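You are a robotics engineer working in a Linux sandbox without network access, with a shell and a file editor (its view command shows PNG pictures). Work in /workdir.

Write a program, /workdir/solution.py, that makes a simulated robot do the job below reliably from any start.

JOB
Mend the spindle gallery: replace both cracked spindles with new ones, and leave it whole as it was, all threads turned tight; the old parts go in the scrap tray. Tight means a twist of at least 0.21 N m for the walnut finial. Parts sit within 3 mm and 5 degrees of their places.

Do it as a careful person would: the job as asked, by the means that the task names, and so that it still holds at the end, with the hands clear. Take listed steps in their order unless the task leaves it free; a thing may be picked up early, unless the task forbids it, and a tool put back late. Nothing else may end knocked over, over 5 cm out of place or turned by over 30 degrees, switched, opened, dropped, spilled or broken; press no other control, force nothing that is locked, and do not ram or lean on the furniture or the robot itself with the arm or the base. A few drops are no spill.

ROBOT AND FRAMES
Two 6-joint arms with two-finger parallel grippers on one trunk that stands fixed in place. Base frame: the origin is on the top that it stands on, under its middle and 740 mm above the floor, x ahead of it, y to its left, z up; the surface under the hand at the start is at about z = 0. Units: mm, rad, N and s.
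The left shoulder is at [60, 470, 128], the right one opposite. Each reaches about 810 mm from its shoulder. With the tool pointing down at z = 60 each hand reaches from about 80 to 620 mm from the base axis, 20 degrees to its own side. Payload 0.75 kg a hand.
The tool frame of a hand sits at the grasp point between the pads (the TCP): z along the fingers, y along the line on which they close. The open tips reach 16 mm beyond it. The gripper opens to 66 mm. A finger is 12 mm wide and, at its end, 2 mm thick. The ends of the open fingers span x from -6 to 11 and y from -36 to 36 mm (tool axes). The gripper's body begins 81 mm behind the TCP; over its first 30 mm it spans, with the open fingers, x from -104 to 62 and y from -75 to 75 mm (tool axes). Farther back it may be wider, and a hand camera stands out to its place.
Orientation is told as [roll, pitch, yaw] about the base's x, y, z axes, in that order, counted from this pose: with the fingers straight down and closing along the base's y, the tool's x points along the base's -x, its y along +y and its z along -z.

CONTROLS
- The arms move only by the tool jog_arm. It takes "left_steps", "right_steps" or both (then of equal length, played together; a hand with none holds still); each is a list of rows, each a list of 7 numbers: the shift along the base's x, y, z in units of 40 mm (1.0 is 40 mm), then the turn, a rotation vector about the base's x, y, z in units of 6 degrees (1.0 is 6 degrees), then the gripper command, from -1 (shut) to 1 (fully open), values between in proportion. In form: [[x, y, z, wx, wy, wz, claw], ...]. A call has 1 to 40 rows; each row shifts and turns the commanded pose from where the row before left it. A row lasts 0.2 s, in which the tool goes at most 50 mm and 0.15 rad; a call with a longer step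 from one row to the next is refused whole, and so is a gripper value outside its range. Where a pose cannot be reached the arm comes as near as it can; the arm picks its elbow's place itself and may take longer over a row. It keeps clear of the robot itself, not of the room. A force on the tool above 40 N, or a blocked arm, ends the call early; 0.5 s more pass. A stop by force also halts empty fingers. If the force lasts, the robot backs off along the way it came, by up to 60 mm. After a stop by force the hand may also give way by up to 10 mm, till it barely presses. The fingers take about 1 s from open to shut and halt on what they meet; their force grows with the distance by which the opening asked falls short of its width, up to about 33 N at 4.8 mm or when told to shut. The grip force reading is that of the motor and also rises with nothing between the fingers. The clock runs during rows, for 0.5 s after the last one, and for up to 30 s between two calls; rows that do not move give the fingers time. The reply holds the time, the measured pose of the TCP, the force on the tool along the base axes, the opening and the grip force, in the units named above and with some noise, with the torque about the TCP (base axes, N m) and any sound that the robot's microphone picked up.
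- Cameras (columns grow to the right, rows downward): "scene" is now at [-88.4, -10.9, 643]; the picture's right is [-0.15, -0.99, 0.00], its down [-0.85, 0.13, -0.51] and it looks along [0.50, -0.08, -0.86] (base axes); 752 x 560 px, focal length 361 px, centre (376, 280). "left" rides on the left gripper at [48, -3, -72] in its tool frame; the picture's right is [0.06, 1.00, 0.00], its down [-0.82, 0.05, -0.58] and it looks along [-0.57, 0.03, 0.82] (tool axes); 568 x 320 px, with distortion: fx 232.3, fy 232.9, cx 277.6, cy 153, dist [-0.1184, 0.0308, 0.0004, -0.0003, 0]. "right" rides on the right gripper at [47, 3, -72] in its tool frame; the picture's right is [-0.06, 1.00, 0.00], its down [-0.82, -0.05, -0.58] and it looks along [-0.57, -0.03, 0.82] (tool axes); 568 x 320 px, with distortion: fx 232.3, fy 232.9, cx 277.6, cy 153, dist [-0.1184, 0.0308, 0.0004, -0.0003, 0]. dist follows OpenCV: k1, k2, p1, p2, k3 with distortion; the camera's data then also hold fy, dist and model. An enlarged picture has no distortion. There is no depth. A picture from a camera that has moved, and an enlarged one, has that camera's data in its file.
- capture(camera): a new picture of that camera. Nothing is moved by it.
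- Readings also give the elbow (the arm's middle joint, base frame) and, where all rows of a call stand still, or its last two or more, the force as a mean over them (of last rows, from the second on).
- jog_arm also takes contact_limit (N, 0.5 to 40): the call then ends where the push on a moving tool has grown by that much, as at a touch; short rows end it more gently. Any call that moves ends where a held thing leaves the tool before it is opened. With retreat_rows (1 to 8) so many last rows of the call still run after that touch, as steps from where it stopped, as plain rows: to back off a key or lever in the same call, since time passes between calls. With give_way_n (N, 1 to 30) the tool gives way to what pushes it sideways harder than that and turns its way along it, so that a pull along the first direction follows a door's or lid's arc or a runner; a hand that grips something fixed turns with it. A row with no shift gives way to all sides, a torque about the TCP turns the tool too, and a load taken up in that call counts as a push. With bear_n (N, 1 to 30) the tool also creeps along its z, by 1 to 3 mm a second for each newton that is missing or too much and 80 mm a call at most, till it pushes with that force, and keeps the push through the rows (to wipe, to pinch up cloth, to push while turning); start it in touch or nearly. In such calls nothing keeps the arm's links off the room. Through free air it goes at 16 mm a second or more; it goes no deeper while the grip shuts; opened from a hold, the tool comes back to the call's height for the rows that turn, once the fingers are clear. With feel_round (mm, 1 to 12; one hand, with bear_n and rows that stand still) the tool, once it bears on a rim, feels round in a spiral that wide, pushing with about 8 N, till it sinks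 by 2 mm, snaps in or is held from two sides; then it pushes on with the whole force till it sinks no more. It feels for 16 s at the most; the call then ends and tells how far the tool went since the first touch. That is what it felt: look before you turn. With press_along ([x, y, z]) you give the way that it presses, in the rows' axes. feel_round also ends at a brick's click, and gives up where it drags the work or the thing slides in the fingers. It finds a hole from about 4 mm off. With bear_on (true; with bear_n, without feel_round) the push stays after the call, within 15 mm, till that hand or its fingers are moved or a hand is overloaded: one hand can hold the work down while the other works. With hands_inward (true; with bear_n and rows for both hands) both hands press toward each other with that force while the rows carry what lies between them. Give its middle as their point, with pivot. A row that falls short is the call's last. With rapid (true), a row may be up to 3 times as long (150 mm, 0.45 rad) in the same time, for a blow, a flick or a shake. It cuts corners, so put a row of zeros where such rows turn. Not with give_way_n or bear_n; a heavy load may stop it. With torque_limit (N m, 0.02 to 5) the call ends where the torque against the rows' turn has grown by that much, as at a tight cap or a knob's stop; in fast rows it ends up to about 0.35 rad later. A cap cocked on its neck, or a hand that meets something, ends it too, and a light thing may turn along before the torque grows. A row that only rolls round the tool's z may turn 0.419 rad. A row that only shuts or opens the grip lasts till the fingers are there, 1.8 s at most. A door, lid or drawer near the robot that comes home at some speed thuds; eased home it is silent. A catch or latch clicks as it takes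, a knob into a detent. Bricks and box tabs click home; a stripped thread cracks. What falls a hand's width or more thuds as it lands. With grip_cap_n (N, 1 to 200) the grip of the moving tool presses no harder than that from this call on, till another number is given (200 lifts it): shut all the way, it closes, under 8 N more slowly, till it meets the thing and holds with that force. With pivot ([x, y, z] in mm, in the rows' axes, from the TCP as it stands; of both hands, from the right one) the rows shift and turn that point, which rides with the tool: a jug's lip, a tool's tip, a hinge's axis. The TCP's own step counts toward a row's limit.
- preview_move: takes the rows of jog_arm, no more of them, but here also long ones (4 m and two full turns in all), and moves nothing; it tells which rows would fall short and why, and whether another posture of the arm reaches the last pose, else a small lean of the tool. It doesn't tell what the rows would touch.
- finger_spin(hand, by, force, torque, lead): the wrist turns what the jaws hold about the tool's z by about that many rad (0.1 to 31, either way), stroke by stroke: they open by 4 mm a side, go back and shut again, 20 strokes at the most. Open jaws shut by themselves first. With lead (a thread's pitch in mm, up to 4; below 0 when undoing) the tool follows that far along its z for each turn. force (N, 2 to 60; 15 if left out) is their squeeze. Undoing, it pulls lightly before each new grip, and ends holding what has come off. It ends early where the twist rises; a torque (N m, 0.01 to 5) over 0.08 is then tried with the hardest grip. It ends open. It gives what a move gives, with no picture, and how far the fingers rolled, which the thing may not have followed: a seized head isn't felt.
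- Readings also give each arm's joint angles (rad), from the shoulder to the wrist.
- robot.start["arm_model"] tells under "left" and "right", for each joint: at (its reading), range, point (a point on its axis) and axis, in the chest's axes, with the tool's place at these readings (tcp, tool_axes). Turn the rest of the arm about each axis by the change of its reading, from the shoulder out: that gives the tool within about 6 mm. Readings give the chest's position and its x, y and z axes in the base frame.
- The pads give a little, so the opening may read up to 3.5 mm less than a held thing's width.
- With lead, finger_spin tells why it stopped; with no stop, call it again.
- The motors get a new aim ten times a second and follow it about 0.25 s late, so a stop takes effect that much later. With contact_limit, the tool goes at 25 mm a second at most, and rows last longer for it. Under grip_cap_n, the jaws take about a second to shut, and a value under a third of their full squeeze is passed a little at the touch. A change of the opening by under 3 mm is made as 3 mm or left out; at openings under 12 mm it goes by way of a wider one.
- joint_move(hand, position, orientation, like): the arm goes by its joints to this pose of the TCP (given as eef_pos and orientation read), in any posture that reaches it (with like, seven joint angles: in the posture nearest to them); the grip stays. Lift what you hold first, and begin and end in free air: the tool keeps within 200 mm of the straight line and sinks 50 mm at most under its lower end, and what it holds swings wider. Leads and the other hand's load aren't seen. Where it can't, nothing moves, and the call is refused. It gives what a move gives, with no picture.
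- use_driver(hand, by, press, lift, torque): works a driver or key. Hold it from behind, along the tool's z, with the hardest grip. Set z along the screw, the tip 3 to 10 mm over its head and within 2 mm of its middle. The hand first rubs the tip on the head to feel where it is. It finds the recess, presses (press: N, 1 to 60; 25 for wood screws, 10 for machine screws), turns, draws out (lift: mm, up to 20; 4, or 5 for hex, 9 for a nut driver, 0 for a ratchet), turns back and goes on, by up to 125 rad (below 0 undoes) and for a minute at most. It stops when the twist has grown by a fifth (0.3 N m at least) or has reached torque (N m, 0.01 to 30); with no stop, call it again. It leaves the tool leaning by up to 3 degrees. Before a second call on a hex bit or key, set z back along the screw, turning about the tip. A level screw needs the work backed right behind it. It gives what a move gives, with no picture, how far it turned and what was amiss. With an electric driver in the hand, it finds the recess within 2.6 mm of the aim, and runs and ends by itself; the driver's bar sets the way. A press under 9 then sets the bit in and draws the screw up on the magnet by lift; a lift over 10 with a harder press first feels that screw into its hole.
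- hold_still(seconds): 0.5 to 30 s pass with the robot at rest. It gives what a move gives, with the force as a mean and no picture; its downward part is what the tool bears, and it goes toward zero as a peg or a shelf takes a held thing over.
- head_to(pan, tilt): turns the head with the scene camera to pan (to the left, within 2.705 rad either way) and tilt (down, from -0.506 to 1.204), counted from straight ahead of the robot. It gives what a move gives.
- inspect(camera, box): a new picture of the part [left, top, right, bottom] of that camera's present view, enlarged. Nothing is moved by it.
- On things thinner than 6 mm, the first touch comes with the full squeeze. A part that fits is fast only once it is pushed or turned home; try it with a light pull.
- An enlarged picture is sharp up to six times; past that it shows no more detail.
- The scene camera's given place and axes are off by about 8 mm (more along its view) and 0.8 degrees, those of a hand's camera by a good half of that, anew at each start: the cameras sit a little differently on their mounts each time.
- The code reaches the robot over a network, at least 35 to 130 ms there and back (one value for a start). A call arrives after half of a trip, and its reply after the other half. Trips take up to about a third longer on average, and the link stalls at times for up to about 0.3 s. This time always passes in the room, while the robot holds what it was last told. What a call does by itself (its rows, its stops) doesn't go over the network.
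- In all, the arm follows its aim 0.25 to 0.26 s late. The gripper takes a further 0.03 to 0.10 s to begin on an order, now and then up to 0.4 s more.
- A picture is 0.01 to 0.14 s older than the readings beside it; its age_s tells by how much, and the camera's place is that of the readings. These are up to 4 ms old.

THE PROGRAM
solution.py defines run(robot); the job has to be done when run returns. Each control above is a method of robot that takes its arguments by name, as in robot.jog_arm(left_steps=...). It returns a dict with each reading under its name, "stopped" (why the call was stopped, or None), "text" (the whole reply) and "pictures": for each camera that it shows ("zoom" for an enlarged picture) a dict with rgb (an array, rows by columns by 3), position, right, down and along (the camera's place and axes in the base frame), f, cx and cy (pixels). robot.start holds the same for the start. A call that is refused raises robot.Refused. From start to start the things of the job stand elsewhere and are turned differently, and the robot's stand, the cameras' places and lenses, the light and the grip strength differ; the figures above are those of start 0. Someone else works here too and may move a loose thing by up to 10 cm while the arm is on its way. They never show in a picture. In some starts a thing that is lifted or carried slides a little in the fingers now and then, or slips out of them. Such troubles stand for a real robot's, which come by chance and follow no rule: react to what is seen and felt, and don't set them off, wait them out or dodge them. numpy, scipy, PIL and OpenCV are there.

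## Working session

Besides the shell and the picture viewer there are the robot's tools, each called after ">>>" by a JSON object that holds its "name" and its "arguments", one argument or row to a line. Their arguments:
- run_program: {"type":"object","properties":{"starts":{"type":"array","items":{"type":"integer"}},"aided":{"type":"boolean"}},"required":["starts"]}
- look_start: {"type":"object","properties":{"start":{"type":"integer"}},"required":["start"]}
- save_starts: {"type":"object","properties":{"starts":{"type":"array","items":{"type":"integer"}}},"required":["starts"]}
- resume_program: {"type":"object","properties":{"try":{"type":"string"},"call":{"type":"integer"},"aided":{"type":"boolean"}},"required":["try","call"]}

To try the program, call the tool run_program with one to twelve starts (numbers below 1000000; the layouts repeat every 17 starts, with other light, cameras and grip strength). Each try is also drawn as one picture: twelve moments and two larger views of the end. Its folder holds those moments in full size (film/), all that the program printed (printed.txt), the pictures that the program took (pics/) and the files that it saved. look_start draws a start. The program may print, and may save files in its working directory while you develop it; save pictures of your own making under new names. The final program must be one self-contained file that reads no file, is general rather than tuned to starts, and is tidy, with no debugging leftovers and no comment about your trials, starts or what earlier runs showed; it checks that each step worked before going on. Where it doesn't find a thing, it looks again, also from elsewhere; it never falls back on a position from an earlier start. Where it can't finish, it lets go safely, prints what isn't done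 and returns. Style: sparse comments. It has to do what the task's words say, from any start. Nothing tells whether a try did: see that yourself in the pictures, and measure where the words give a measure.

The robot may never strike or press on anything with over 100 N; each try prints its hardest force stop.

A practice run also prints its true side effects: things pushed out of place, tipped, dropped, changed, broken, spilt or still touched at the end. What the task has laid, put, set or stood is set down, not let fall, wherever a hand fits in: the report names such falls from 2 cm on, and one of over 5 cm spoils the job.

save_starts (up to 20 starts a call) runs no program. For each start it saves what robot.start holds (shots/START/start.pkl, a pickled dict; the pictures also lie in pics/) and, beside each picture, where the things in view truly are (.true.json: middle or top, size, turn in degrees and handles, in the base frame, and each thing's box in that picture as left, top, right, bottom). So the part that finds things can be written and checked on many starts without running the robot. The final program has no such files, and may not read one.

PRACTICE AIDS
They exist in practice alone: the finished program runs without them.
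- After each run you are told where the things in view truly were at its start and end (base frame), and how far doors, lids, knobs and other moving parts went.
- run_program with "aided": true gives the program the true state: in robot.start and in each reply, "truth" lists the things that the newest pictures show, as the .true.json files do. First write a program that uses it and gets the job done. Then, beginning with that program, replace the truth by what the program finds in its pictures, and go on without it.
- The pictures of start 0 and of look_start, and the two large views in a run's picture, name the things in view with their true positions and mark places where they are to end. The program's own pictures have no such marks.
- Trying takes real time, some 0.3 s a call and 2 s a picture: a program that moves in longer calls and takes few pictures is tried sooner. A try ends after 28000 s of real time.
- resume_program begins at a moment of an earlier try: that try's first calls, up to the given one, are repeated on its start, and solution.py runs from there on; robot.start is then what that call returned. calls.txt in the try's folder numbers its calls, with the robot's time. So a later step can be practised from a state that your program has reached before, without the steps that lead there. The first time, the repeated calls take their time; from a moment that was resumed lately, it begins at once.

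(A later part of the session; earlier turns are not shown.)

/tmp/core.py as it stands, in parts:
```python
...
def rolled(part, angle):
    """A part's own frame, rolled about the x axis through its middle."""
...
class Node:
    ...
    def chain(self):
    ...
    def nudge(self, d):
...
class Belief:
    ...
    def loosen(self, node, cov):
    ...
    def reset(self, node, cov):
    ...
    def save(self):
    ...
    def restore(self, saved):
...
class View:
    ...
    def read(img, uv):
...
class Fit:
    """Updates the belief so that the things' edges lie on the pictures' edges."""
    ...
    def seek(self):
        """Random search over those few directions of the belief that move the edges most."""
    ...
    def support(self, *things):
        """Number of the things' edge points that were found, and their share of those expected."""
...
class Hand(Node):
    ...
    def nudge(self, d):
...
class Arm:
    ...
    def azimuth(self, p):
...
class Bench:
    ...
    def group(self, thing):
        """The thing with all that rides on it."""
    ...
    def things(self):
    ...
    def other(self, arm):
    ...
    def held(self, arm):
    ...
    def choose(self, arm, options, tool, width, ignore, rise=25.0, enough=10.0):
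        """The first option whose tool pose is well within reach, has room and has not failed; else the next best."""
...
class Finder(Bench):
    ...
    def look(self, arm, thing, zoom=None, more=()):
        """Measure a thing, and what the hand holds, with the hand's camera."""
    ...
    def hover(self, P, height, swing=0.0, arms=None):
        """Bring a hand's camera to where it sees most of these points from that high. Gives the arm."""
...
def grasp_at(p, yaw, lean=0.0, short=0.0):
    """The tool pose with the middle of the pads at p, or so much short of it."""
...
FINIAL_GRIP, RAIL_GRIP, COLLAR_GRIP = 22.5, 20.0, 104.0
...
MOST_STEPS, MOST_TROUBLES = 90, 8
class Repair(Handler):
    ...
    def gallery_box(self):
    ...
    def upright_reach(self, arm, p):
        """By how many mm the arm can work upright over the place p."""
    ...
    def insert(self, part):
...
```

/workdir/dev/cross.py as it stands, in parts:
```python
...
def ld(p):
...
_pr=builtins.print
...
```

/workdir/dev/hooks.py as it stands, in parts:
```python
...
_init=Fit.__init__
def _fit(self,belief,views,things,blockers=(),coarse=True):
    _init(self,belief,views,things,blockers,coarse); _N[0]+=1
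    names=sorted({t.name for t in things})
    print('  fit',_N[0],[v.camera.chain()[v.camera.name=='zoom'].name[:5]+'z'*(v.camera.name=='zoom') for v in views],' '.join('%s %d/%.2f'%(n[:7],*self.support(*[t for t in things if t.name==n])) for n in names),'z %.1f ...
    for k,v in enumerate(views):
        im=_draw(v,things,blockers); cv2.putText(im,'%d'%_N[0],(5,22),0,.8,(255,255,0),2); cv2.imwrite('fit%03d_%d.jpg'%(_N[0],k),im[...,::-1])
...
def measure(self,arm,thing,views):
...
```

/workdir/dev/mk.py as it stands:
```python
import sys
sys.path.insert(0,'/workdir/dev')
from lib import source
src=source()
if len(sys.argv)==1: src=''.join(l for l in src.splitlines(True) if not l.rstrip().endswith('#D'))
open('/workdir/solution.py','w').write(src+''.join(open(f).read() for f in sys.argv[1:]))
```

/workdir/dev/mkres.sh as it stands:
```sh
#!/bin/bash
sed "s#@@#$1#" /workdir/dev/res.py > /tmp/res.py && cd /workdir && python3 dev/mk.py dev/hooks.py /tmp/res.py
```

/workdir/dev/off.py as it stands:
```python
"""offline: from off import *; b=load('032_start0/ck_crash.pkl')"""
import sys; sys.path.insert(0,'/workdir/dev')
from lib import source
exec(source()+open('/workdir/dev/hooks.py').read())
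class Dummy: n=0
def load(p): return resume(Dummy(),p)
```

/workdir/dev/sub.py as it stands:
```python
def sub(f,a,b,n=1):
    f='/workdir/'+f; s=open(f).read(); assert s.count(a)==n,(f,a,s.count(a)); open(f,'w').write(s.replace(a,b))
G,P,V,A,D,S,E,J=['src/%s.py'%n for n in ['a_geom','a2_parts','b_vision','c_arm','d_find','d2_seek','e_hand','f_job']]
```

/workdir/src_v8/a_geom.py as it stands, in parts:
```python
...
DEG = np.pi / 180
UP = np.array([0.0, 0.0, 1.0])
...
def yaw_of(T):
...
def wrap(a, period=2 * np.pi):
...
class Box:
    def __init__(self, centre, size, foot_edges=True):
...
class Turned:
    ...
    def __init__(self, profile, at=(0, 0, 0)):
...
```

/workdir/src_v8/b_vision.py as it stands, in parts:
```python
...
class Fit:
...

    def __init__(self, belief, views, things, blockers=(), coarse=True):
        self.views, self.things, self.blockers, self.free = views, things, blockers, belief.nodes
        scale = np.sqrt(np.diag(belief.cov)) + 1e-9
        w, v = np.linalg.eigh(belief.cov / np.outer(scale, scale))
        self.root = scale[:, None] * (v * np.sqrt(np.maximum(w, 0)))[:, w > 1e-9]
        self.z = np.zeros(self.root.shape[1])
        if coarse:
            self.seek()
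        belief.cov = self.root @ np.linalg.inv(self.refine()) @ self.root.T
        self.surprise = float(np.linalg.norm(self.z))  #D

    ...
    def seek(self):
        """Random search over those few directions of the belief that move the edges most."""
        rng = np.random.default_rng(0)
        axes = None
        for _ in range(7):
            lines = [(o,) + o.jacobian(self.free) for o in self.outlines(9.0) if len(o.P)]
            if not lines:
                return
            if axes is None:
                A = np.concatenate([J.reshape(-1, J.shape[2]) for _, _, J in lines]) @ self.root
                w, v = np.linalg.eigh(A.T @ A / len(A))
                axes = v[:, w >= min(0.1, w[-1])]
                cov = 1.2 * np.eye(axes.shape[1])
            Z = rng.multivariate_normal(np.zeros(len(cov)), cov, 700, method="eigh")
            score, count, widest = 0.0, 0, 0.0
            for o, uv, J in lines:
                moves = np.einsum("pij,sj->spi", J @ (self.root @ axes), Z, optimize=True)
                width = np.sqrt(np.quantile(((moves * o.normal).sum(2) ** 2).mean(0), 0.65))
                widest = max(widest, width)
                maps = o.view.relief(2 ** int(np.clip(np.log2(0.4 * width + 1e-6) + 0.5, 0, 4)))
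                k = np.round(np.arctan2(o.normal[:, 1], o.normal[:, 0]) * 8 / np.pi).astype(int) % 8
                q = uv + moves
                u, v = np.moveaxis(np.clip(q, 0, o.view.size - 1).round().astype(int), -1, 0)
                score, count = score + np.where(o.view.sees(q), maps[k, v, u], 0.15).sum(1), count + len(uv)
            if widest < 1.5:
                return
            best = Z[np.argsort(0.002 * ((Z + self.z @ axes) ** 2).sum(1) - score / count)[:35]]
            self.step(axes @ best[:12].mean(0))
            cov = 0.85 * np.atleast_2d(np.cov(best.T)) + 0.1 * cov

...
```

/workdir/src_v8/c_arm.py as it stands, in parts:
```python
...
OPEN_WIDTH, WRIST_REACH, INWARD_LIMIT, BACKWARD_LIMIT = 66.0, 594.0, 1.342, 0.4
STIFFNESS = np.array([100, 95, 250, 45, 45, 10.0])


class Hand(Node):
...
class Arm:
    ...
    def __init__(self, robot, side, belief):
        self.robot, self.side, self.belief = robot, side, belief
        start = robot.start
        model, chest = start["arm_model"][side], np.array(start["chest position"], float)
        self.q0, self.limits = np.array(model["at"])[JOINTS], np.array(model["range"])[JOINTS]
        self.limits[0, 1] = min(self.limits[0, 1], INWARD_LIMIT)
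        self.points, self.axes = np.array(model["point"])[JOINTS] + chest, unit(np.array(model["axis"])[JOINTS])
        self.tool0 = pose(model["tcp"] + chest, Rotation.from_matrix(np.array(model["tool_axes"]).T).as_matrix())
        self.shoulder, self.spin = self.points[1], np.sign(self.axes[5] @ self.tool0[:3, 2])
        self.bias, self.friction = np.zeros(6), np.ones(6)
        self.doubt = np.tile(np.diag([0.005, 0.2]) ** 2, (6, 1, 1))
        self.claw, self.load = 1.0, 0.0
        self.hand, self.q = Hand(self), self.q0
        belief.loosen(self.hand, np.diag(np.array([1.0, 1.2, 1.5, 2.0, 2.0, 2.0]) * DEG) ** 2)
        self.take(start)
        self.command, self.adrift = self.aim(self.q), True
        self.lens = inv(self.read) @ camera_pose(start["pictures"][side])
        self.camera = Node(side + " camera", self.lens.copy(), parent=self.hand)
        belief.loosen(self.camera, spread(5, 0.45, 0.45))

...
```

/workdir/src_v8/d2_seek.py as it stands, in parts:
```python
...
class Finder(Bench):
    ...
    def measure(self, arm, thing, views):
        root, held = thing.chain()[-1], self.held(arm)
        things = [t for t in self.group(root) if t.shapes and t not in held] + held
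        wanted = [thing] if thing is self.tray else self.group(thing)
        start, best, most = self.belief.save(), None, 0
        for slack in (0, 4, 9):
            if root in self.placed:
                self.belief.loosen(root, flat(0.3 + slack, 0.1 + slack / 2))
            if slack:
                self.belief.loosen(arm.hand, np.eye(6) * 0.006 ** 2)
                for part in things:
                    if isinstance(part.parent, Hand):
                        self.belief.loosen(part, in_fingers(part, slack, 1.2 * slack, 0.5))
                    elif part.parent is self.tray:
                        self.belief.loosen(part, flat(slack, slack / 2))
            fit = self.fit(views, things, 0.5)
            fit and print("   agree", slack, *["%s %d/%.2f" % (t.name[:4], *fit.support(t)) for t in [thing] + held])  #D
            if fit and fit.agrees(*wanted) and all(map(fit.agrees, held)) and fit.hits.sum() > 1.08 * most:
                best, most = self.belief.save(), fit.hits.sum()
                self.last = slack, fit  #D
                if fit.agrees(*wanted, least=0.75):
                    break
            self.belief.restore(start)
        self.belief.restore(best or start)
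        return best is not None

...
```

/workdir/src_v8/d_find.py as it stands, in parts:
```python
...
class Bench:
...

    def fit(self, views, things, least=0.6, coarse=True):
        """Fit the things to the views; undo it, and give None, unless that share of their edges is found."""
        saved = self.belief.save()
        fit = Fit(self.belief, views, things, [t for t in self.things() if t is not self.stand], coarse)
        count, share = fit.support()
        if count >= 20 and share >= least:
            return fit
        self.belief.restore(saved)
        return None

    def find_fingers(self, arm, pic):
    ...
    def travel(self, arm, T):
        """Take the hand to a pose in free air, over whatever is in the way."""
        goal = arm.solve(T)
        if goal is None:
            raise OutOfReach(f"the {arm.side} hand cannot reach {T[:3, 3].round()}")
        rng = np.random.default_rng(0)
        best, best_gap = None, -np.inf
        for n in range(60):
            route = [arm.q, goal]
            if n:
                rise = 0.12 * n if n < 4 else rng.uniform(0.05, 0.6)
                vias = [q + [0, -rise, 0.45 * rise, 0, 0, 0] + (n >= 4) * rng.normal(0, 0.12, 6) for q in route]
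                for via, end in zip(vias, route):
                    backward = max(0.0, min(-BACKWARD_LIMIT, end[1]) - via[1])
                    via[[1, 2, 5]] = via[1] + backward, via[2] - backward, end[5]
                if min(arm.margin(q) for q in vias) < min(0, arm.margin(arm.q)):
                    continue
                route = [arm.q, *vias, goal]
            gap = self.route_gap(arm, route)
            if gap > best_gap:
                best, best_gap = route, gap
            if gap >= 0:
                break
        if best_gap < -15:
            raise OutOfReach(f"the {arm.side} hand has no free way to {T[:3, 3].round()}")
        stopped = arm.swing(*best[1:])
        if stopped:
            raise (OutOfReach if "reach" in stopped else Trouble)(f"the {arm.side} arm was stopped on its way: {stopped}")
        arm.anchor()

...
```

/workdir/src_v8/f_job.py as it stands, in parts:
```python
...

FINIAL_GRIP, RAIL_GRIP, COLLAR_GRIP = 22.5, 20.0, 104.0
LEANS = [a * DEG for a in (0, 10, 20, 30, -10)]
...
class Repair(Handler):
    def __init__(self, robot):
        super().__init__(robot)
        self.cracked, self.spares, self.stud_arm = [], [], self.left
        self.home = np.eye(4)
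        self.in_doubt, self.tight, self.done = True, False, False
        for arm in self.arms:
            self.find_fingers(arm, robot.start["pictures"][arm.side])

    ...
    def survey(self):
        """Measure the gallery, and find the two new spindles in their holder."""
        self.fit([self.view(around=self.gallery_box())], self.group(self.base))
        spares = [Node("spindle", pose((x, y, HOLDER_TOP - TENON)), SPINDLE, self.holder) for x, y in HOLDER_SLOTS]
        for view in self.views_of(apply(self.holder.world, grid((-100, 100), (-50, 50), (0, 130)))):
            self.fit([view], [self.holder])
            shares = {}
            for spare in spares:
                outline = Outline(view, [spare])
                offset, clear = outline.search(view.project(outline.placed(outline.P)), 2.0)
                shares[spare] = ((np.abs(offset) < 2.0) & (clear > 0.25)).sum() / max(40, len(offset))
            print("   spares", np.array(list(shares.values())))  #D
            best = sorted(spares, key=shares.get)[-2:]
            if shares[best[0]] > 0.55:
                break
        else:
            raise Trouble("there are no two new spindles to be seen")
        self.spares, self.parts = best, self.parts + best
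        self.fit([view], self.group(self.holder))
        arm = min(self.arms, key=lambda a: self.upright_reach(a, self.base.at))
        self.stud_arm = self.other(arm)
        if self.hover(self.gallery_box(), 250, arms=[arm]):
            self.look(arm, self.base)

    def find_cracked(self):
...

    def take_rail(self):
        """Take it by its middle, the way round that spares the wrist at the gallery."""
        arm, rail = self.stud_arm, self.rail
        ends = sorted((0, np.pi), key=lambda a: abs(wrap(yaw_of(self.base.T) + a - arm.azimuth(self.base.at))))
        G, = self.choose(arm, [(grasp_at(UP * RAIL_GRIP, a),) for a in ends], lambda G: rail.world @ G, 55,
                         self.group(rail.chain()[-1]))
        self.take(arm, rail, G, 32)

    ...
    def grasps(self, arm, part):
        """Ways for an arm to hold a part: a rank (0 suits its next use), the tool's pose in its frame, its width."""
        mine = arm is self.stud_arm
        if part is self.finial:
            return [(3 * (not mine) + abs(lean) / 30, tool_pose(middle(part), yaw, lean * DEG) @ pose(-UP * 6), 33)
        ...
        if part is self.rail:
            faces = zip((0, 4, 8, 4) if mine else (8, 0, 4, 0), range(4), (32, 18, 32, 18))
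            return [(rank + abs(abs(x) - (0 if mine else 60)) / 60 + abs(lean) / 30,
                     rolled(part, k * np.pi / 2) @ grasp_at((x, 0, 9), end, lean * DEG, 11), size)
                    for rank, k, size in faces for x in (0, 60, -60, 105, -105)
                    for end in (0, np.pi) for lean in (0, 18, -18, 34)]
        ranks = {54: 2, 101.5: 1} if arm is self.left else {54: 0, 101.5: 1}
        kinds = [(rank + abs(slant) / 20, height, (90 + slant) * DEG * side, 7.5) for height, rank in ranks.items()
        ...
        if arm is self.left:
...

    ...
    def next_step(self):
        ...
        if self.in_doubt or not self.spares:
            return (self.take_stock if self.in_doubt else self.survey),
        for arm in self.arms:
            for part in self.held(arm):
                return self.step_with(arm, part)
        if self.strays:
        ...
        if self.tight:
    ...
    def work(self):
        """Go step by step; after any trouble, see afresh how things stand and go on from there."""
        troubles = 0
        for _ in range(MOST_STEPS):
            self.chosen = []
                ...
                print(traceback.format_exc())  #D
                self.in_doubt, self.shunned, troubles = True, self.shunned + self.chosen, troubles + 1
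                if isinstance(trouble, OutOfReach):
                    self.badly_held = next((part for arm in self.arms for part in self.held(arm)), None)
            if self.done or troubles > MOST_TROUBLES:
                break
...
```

```bash
cd /workdir; cat > /tmp/e1.py <<'E'
import sys; sys.path.insert(0,'/workdir/dev')
from sub import *
sub(V,'''    def __init__(self, belief, views, things, blockers=(), coarse=True):
''','''    def __init__(self, belief, views, things, blockers=()):
''')
sub(V,'''        self.z = np.zeros(self.root.shape[1])
        if coarse:
            self.seek()
''','''        self.z, self.width = np.zeros(self.root.shape[1]), 0.0
        self.seek()
''')
sub(V,'''        rng = np.random.default_rng(0)
        axes = None
''','''        axes = None
''')
sub(V,'''Z = rng.multivariate_normal(''','''Z = RANDOM.multivariate_normal(''')
sub(V,'''            if widest < 1.5:
''','''            self.width = max(self.width, widest)
            if widest < 1.5:
''')
sub(D,'''    def fit(self, views, things, least=0.6, coarse=True):
        """Fit the things to the views; undo it, and give None, unless that share of their edges is found."""
        saved = self.belief.save()
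        fit = Fit(self.belief, views, things, [t for t in self.things() if t is not self.stand], coarse)
        count, share = fit.support()
        if count >= 20 and share >= least:
            return fit
        self.belief.restore(saved)
        return None
''','''    def fit(self, views, things, least=0.6, tries=1):
        """Fit the things to the views; undo it, and give None, unless that share of their edges is found.

        A search over many pixels can end on the wrong edges, so the best of several tries is kept.
        """
        start = self.belief.save()
        best, state, most = None, start, 20
        for _ in range(tries):
            self.belief.restore(start)
            fit = Fit(self.belief, views, things, [t for t in self.things() if t is not self.stand])
            count, share = fit.support()
            if count >= most and share >= least:
                best, state, most = fit, self.belief.save(), count
            if fit.width < 8 or share > 0.85:
                break
        self.belief.restore(state)
        return best
''')
sub(S,'''fit = self.fit(views, things, 0.5)''','''fit = self.fit(views, things, 0.5, tries=5)''')
sub(A,'''        belief.loosen(self.hand, np.diag(np.array([1.0, 1.2, 1.5, 2.0, 2.0, 2.0]) * DEG) ** 2)
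''','''        belief.loosen(self.hand, JOINT_DOUBT)
''')
sub(A,'''STIFFNESS = np.array([100, 95, 250, 45, 45, 10.0])
''','''STIFFNESS = np.array([100, 95, 250, 45, 45, 10.0])
JOINT_DOUBT = np.diag(np.array([1.0, 1.2, 1.5, 2.0, 2.0, 2.0]) * DEG) ** 2
''')
sub(J,'''        arm = min(self.arms, key=lambda a: self.upright_reach(a, self.base.at))
        self.stud_arm = self.other(arm)
        if self.hover(self.gallery_box(), 250, arms=[arm]):
            self.look(arm, self.base)
''','''        self.stud_arm = max(self.arms, key=lambda a: self.upright_reach(a, self.base.at))

    def calibrate(self):
        """Measure the joint errors of each free arm afresh, on the whole gallery."""
        self.calibrated = True
        for arm in (self.other(self.stud_arm), self.stud_arm):
            if not self.held(arm) and self.hover(self.gallery_box(), 250, arms=[arm]):
                saved = self.belief.save()
                arm.hand.nudge(-arm.error)
                self.belief.reset(arm.hand, JOINT_DOUBT)
                if not self.look(arm, self.base):
                    self.belief.restore(saved)
''')
sub(J,'''        self.in_doubt, self.tight, self.done = True, False, False
''','''        self.in_doubt, self.calibrated, self.tight, self.done = True, False, False, False
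''')
sub(J,'''            return (self.take_stock if self.in_doubt else self.survey),
''','''            return (self.take_stock if self.in_doubt else self.survey),
        if not self.calibrated:
            return self.calibrate,
''')
sub(J,'''        troubles = 0
''','''        troubles = []
''')
sub(J,'''                self.in_doubt, self.shunned, troubles = True, self.shunned + self.chosen, troubles + 1
''','''                self.in_doubt, self.shunned = True, self.shunned + self.chosen
                self.calibrated &= str(trouble) not in troubles
                troubles.append(str(trouble))
''')
sub(J,'''troubles > MOST_TROUBLES''','''len(troubles) > MOST_TROUBLES''')
sub(J,'''    def take_rail(self):
        """Take it by its middle, the way round that spares the wrist at the gallery."""
        arm, rail = self.stud_arm, self.rail
        ends = sorted((0, np.pi), key=lambda a: abs(wrap(yaw_of(self.base.T) + a - arm.azimuth(self.base.at))))
        G, = self.choose(arm, [(grasp_at(UP * RAIL_GRIP, a),) for a in ends], lambda G: rail.world @ G, 55,
                         self.group(rail.chain()[-1]))
''','''    def rail_ends(self, arm):
        """The two ways round to hold the handrail; first the one that spares the wrist at the gallery."""
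        return sorted((0, np.pi), key=lambda a: abs(wrap(yaw_of(self.base.T) + a - arm.azimuth(self.base.at))))

    def take_rail(self):
        arm, rail = self.stud_arm, self.rail
        G, = self.choose(arm, [(grasp_at(UP * RAIL_GRIP, a),) for a in self.rail_ends(arm)], lambda G: rail.world @ G, 55,
                         self.group(rail.chain()[-1]))
''')
sub(J,'''            return [(rank + abs(abs(x) - (0 if mine else 60)) / 60 + abs(lean) / 30,
                     rolled(part, k * np.pi / 2) @ grasp_at((x, 0, 9), end, lean * DEG, 11), size)
                    for rank, k, size in faces for x in (0, 60, -60, 105, -105)
                    for end in (0, np.pi) for lean in (0, 18, -18, 34)]
''','''            return [(rank + abs(abs(x) - (0 if mine else 60)) / 60 + abs(lean) / 30 + 0.3 * second * mine,
                     rolled(part, k * np.pi / 2) @ grasp_at((x, 0, 9), end, lean * DEG, 11), size)
                    for rank, k, size in faces for x in (0, 60, -60, 105, -105)
                    for second, end in enumerate(self.rail_ends(arm)) for lean in (0, 18, -18, 34)]
''')
sub(J,'''FINIAL_GRIP, RAIL_GRIP, COLLAR_GRIP = 22.5, 20.0, 104.0''','''FINIAL_GRIP, RAIL_GRIP, COLLAR_GRIP = 22.5, 19.0, 104.0''')
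E
python3 /tmp/e1.py; sed -n 1,30p src/a_geom.py; grep -n "default_rng" src/*.py; cat dev/all.py
```

```text
"""Mend the spindle gallery: swap both cracked spindles, refit the handrail, tighten the finial."""
import contextlib
import copy
import functools
import itertools

import cv2
import numpy as np
from scipy.spatial.distance import cdist
from scipy.spatial.transform import Rotation

DEG = np.pi / 180
UP = np.array([0.0, 0.0, 1.0])


class Trouble(Exception):
    """A step could not be done."""


class OutOfReach(Trouble):
    """A hand has no pose from which to do a step."""


# ---------------------------------------------------------------- poses

def turn(v):
    return cv2.Rodrigues(np.asarray(v, float))[0]


def rotvec(R):
src/d_find.py:193:        for i in np.random.default_rng(0).permutation(len(path)):
src/d_find.py:204:        rng = np.random.default_rng(0)

_say=say
def say(*a):
    if a[0] in('TROUBLE','GIVING UP','FAILED','LOST'): builtins.print(' '.join(str(x) for x in a)[:110])
    print(*a)
def run(robot):
    robot=Spy(robot); b=Repair(robot)
    staged(b,Repair.work)
```

```bash
cd /workdir; cat > /tmp/e2.py <<'E'
import sys; sys.path.insert(0,'/workdir/dev')
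from sub import *
sub(G,'''UP = np.array([0.0, 0.0, 1.0])
''','''UP = np.array([0.0, 0.0, 1.0])
RANDOM = np.random.default_rng(0)
''')
sub(D,'''np.random.default_rng(0).permutation''','''RANDOM.permutation''')
sub(D,'''        rng = np.random.default_rng(0)
''','')
s=open(D).read().replace('rng.uniform','RANDOM.uniform').replace('rng.normal','RANDOM.normal'); open(D,'w').write(s)
E
python3 /tmp/e2.py; grep -n "rng\|RANDOM" src/*.py; sed -i 's/def _fit(self,belief,views,things,blockers=(),coarse=True):/def _fit(self,belief,views,things,blockers=()):/; s/_init(self,belief,views,things,blockers,coarse)/_init(self,belief,views,things,blockers)/' dev/hooks.py; echo 'Repair.calibrated=True' >> dev/hooks.py
cd dev; cat > /tmp/t5.py <<'E'
import sys; sys.path.insert(0,'/workdir/dev')
from cross import *
from cross import _pr
import off
for k in range(12):
  b,arm,thing,views=ld('/workdir/runs/066_start4031/look_017.pkl')
  ok=b.measure(arm,thing,views); _pr(ok,b.last[0],b.last[1].support(),arm.error/DEG)
E
python3 /tmp/t5.py; cd ..; python3 dev/mk.py dev/hooks.py dev/all.py
```

```text
src/a_geom.py:14:RANDOM = np.random.default_rng(0)
src/b_vision.py:311:            Z = RANDOM.multivariate_normal(np.zeros(len(cov)), cov, 700, method="eigh")
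src/d_find.py:193:        for i in RANDOM.permutation(len(path)):
src/d_find.py:208:                rise = 0.12 * n if n < 4 else RANDOM.uniform(0.05, 0.6)
src/d_find.py:209:                vias = [q + [0, -rise, 0.45 * rise, 0, 0, 0] + (n >= 4) * RANDOM.normal(0, 0.12, 6) for q in route]
True 0 (186, 0.7591836734693878) [ 1.28 -0.28  1.04 -3.85  0.38  3.28]
True 0 (185, 0.7551020408163265) [ 1.28 -0.29  1.05 -3.86  0.36  3.27]
True 0 (186, 0.7591836734693878) [ 1.27 -0.28  1.04 -3.84  0.37  3.26]
True 0 (184, 0.7510204081632653) [ 1.27 -0.28  1.05 -3.84  0.35  3.27]
True 0 (186, 0.7591836734693878) [ 1.27 -0.28  1.05 -3.84  0.36  3.28]
True 0 (185, 0.7551020408163265) [ 1.26 -0.28  1.04 -3.83  0.37  3.27]
True 4 (185, 0.7520325203252033) [ 1.1  -0.11  0.76 -3.87  0.24  1.61]
True 0 (184, 0.7510204081632653) [ 1.27 -0.28  1.04 -3.84  0.36  3.27]
True 0 (186, 0.7560975609756098) [ 1.27 -0.28  1.04 -3.84  0.38  3.27]
True 0 (185, 0.7551020408163265) [ 1.28 -0.28  1.04 -3.86  0.37  3.27]
True 0 (184, 0.7510204081632653) [ 1.27 -0.28  1.04 -3.83  0.37  3.27]
True 0 (184, 0.7510204081632653) [ 1.28 -0.28  1.04 -3.85  0.38  3.27]
```

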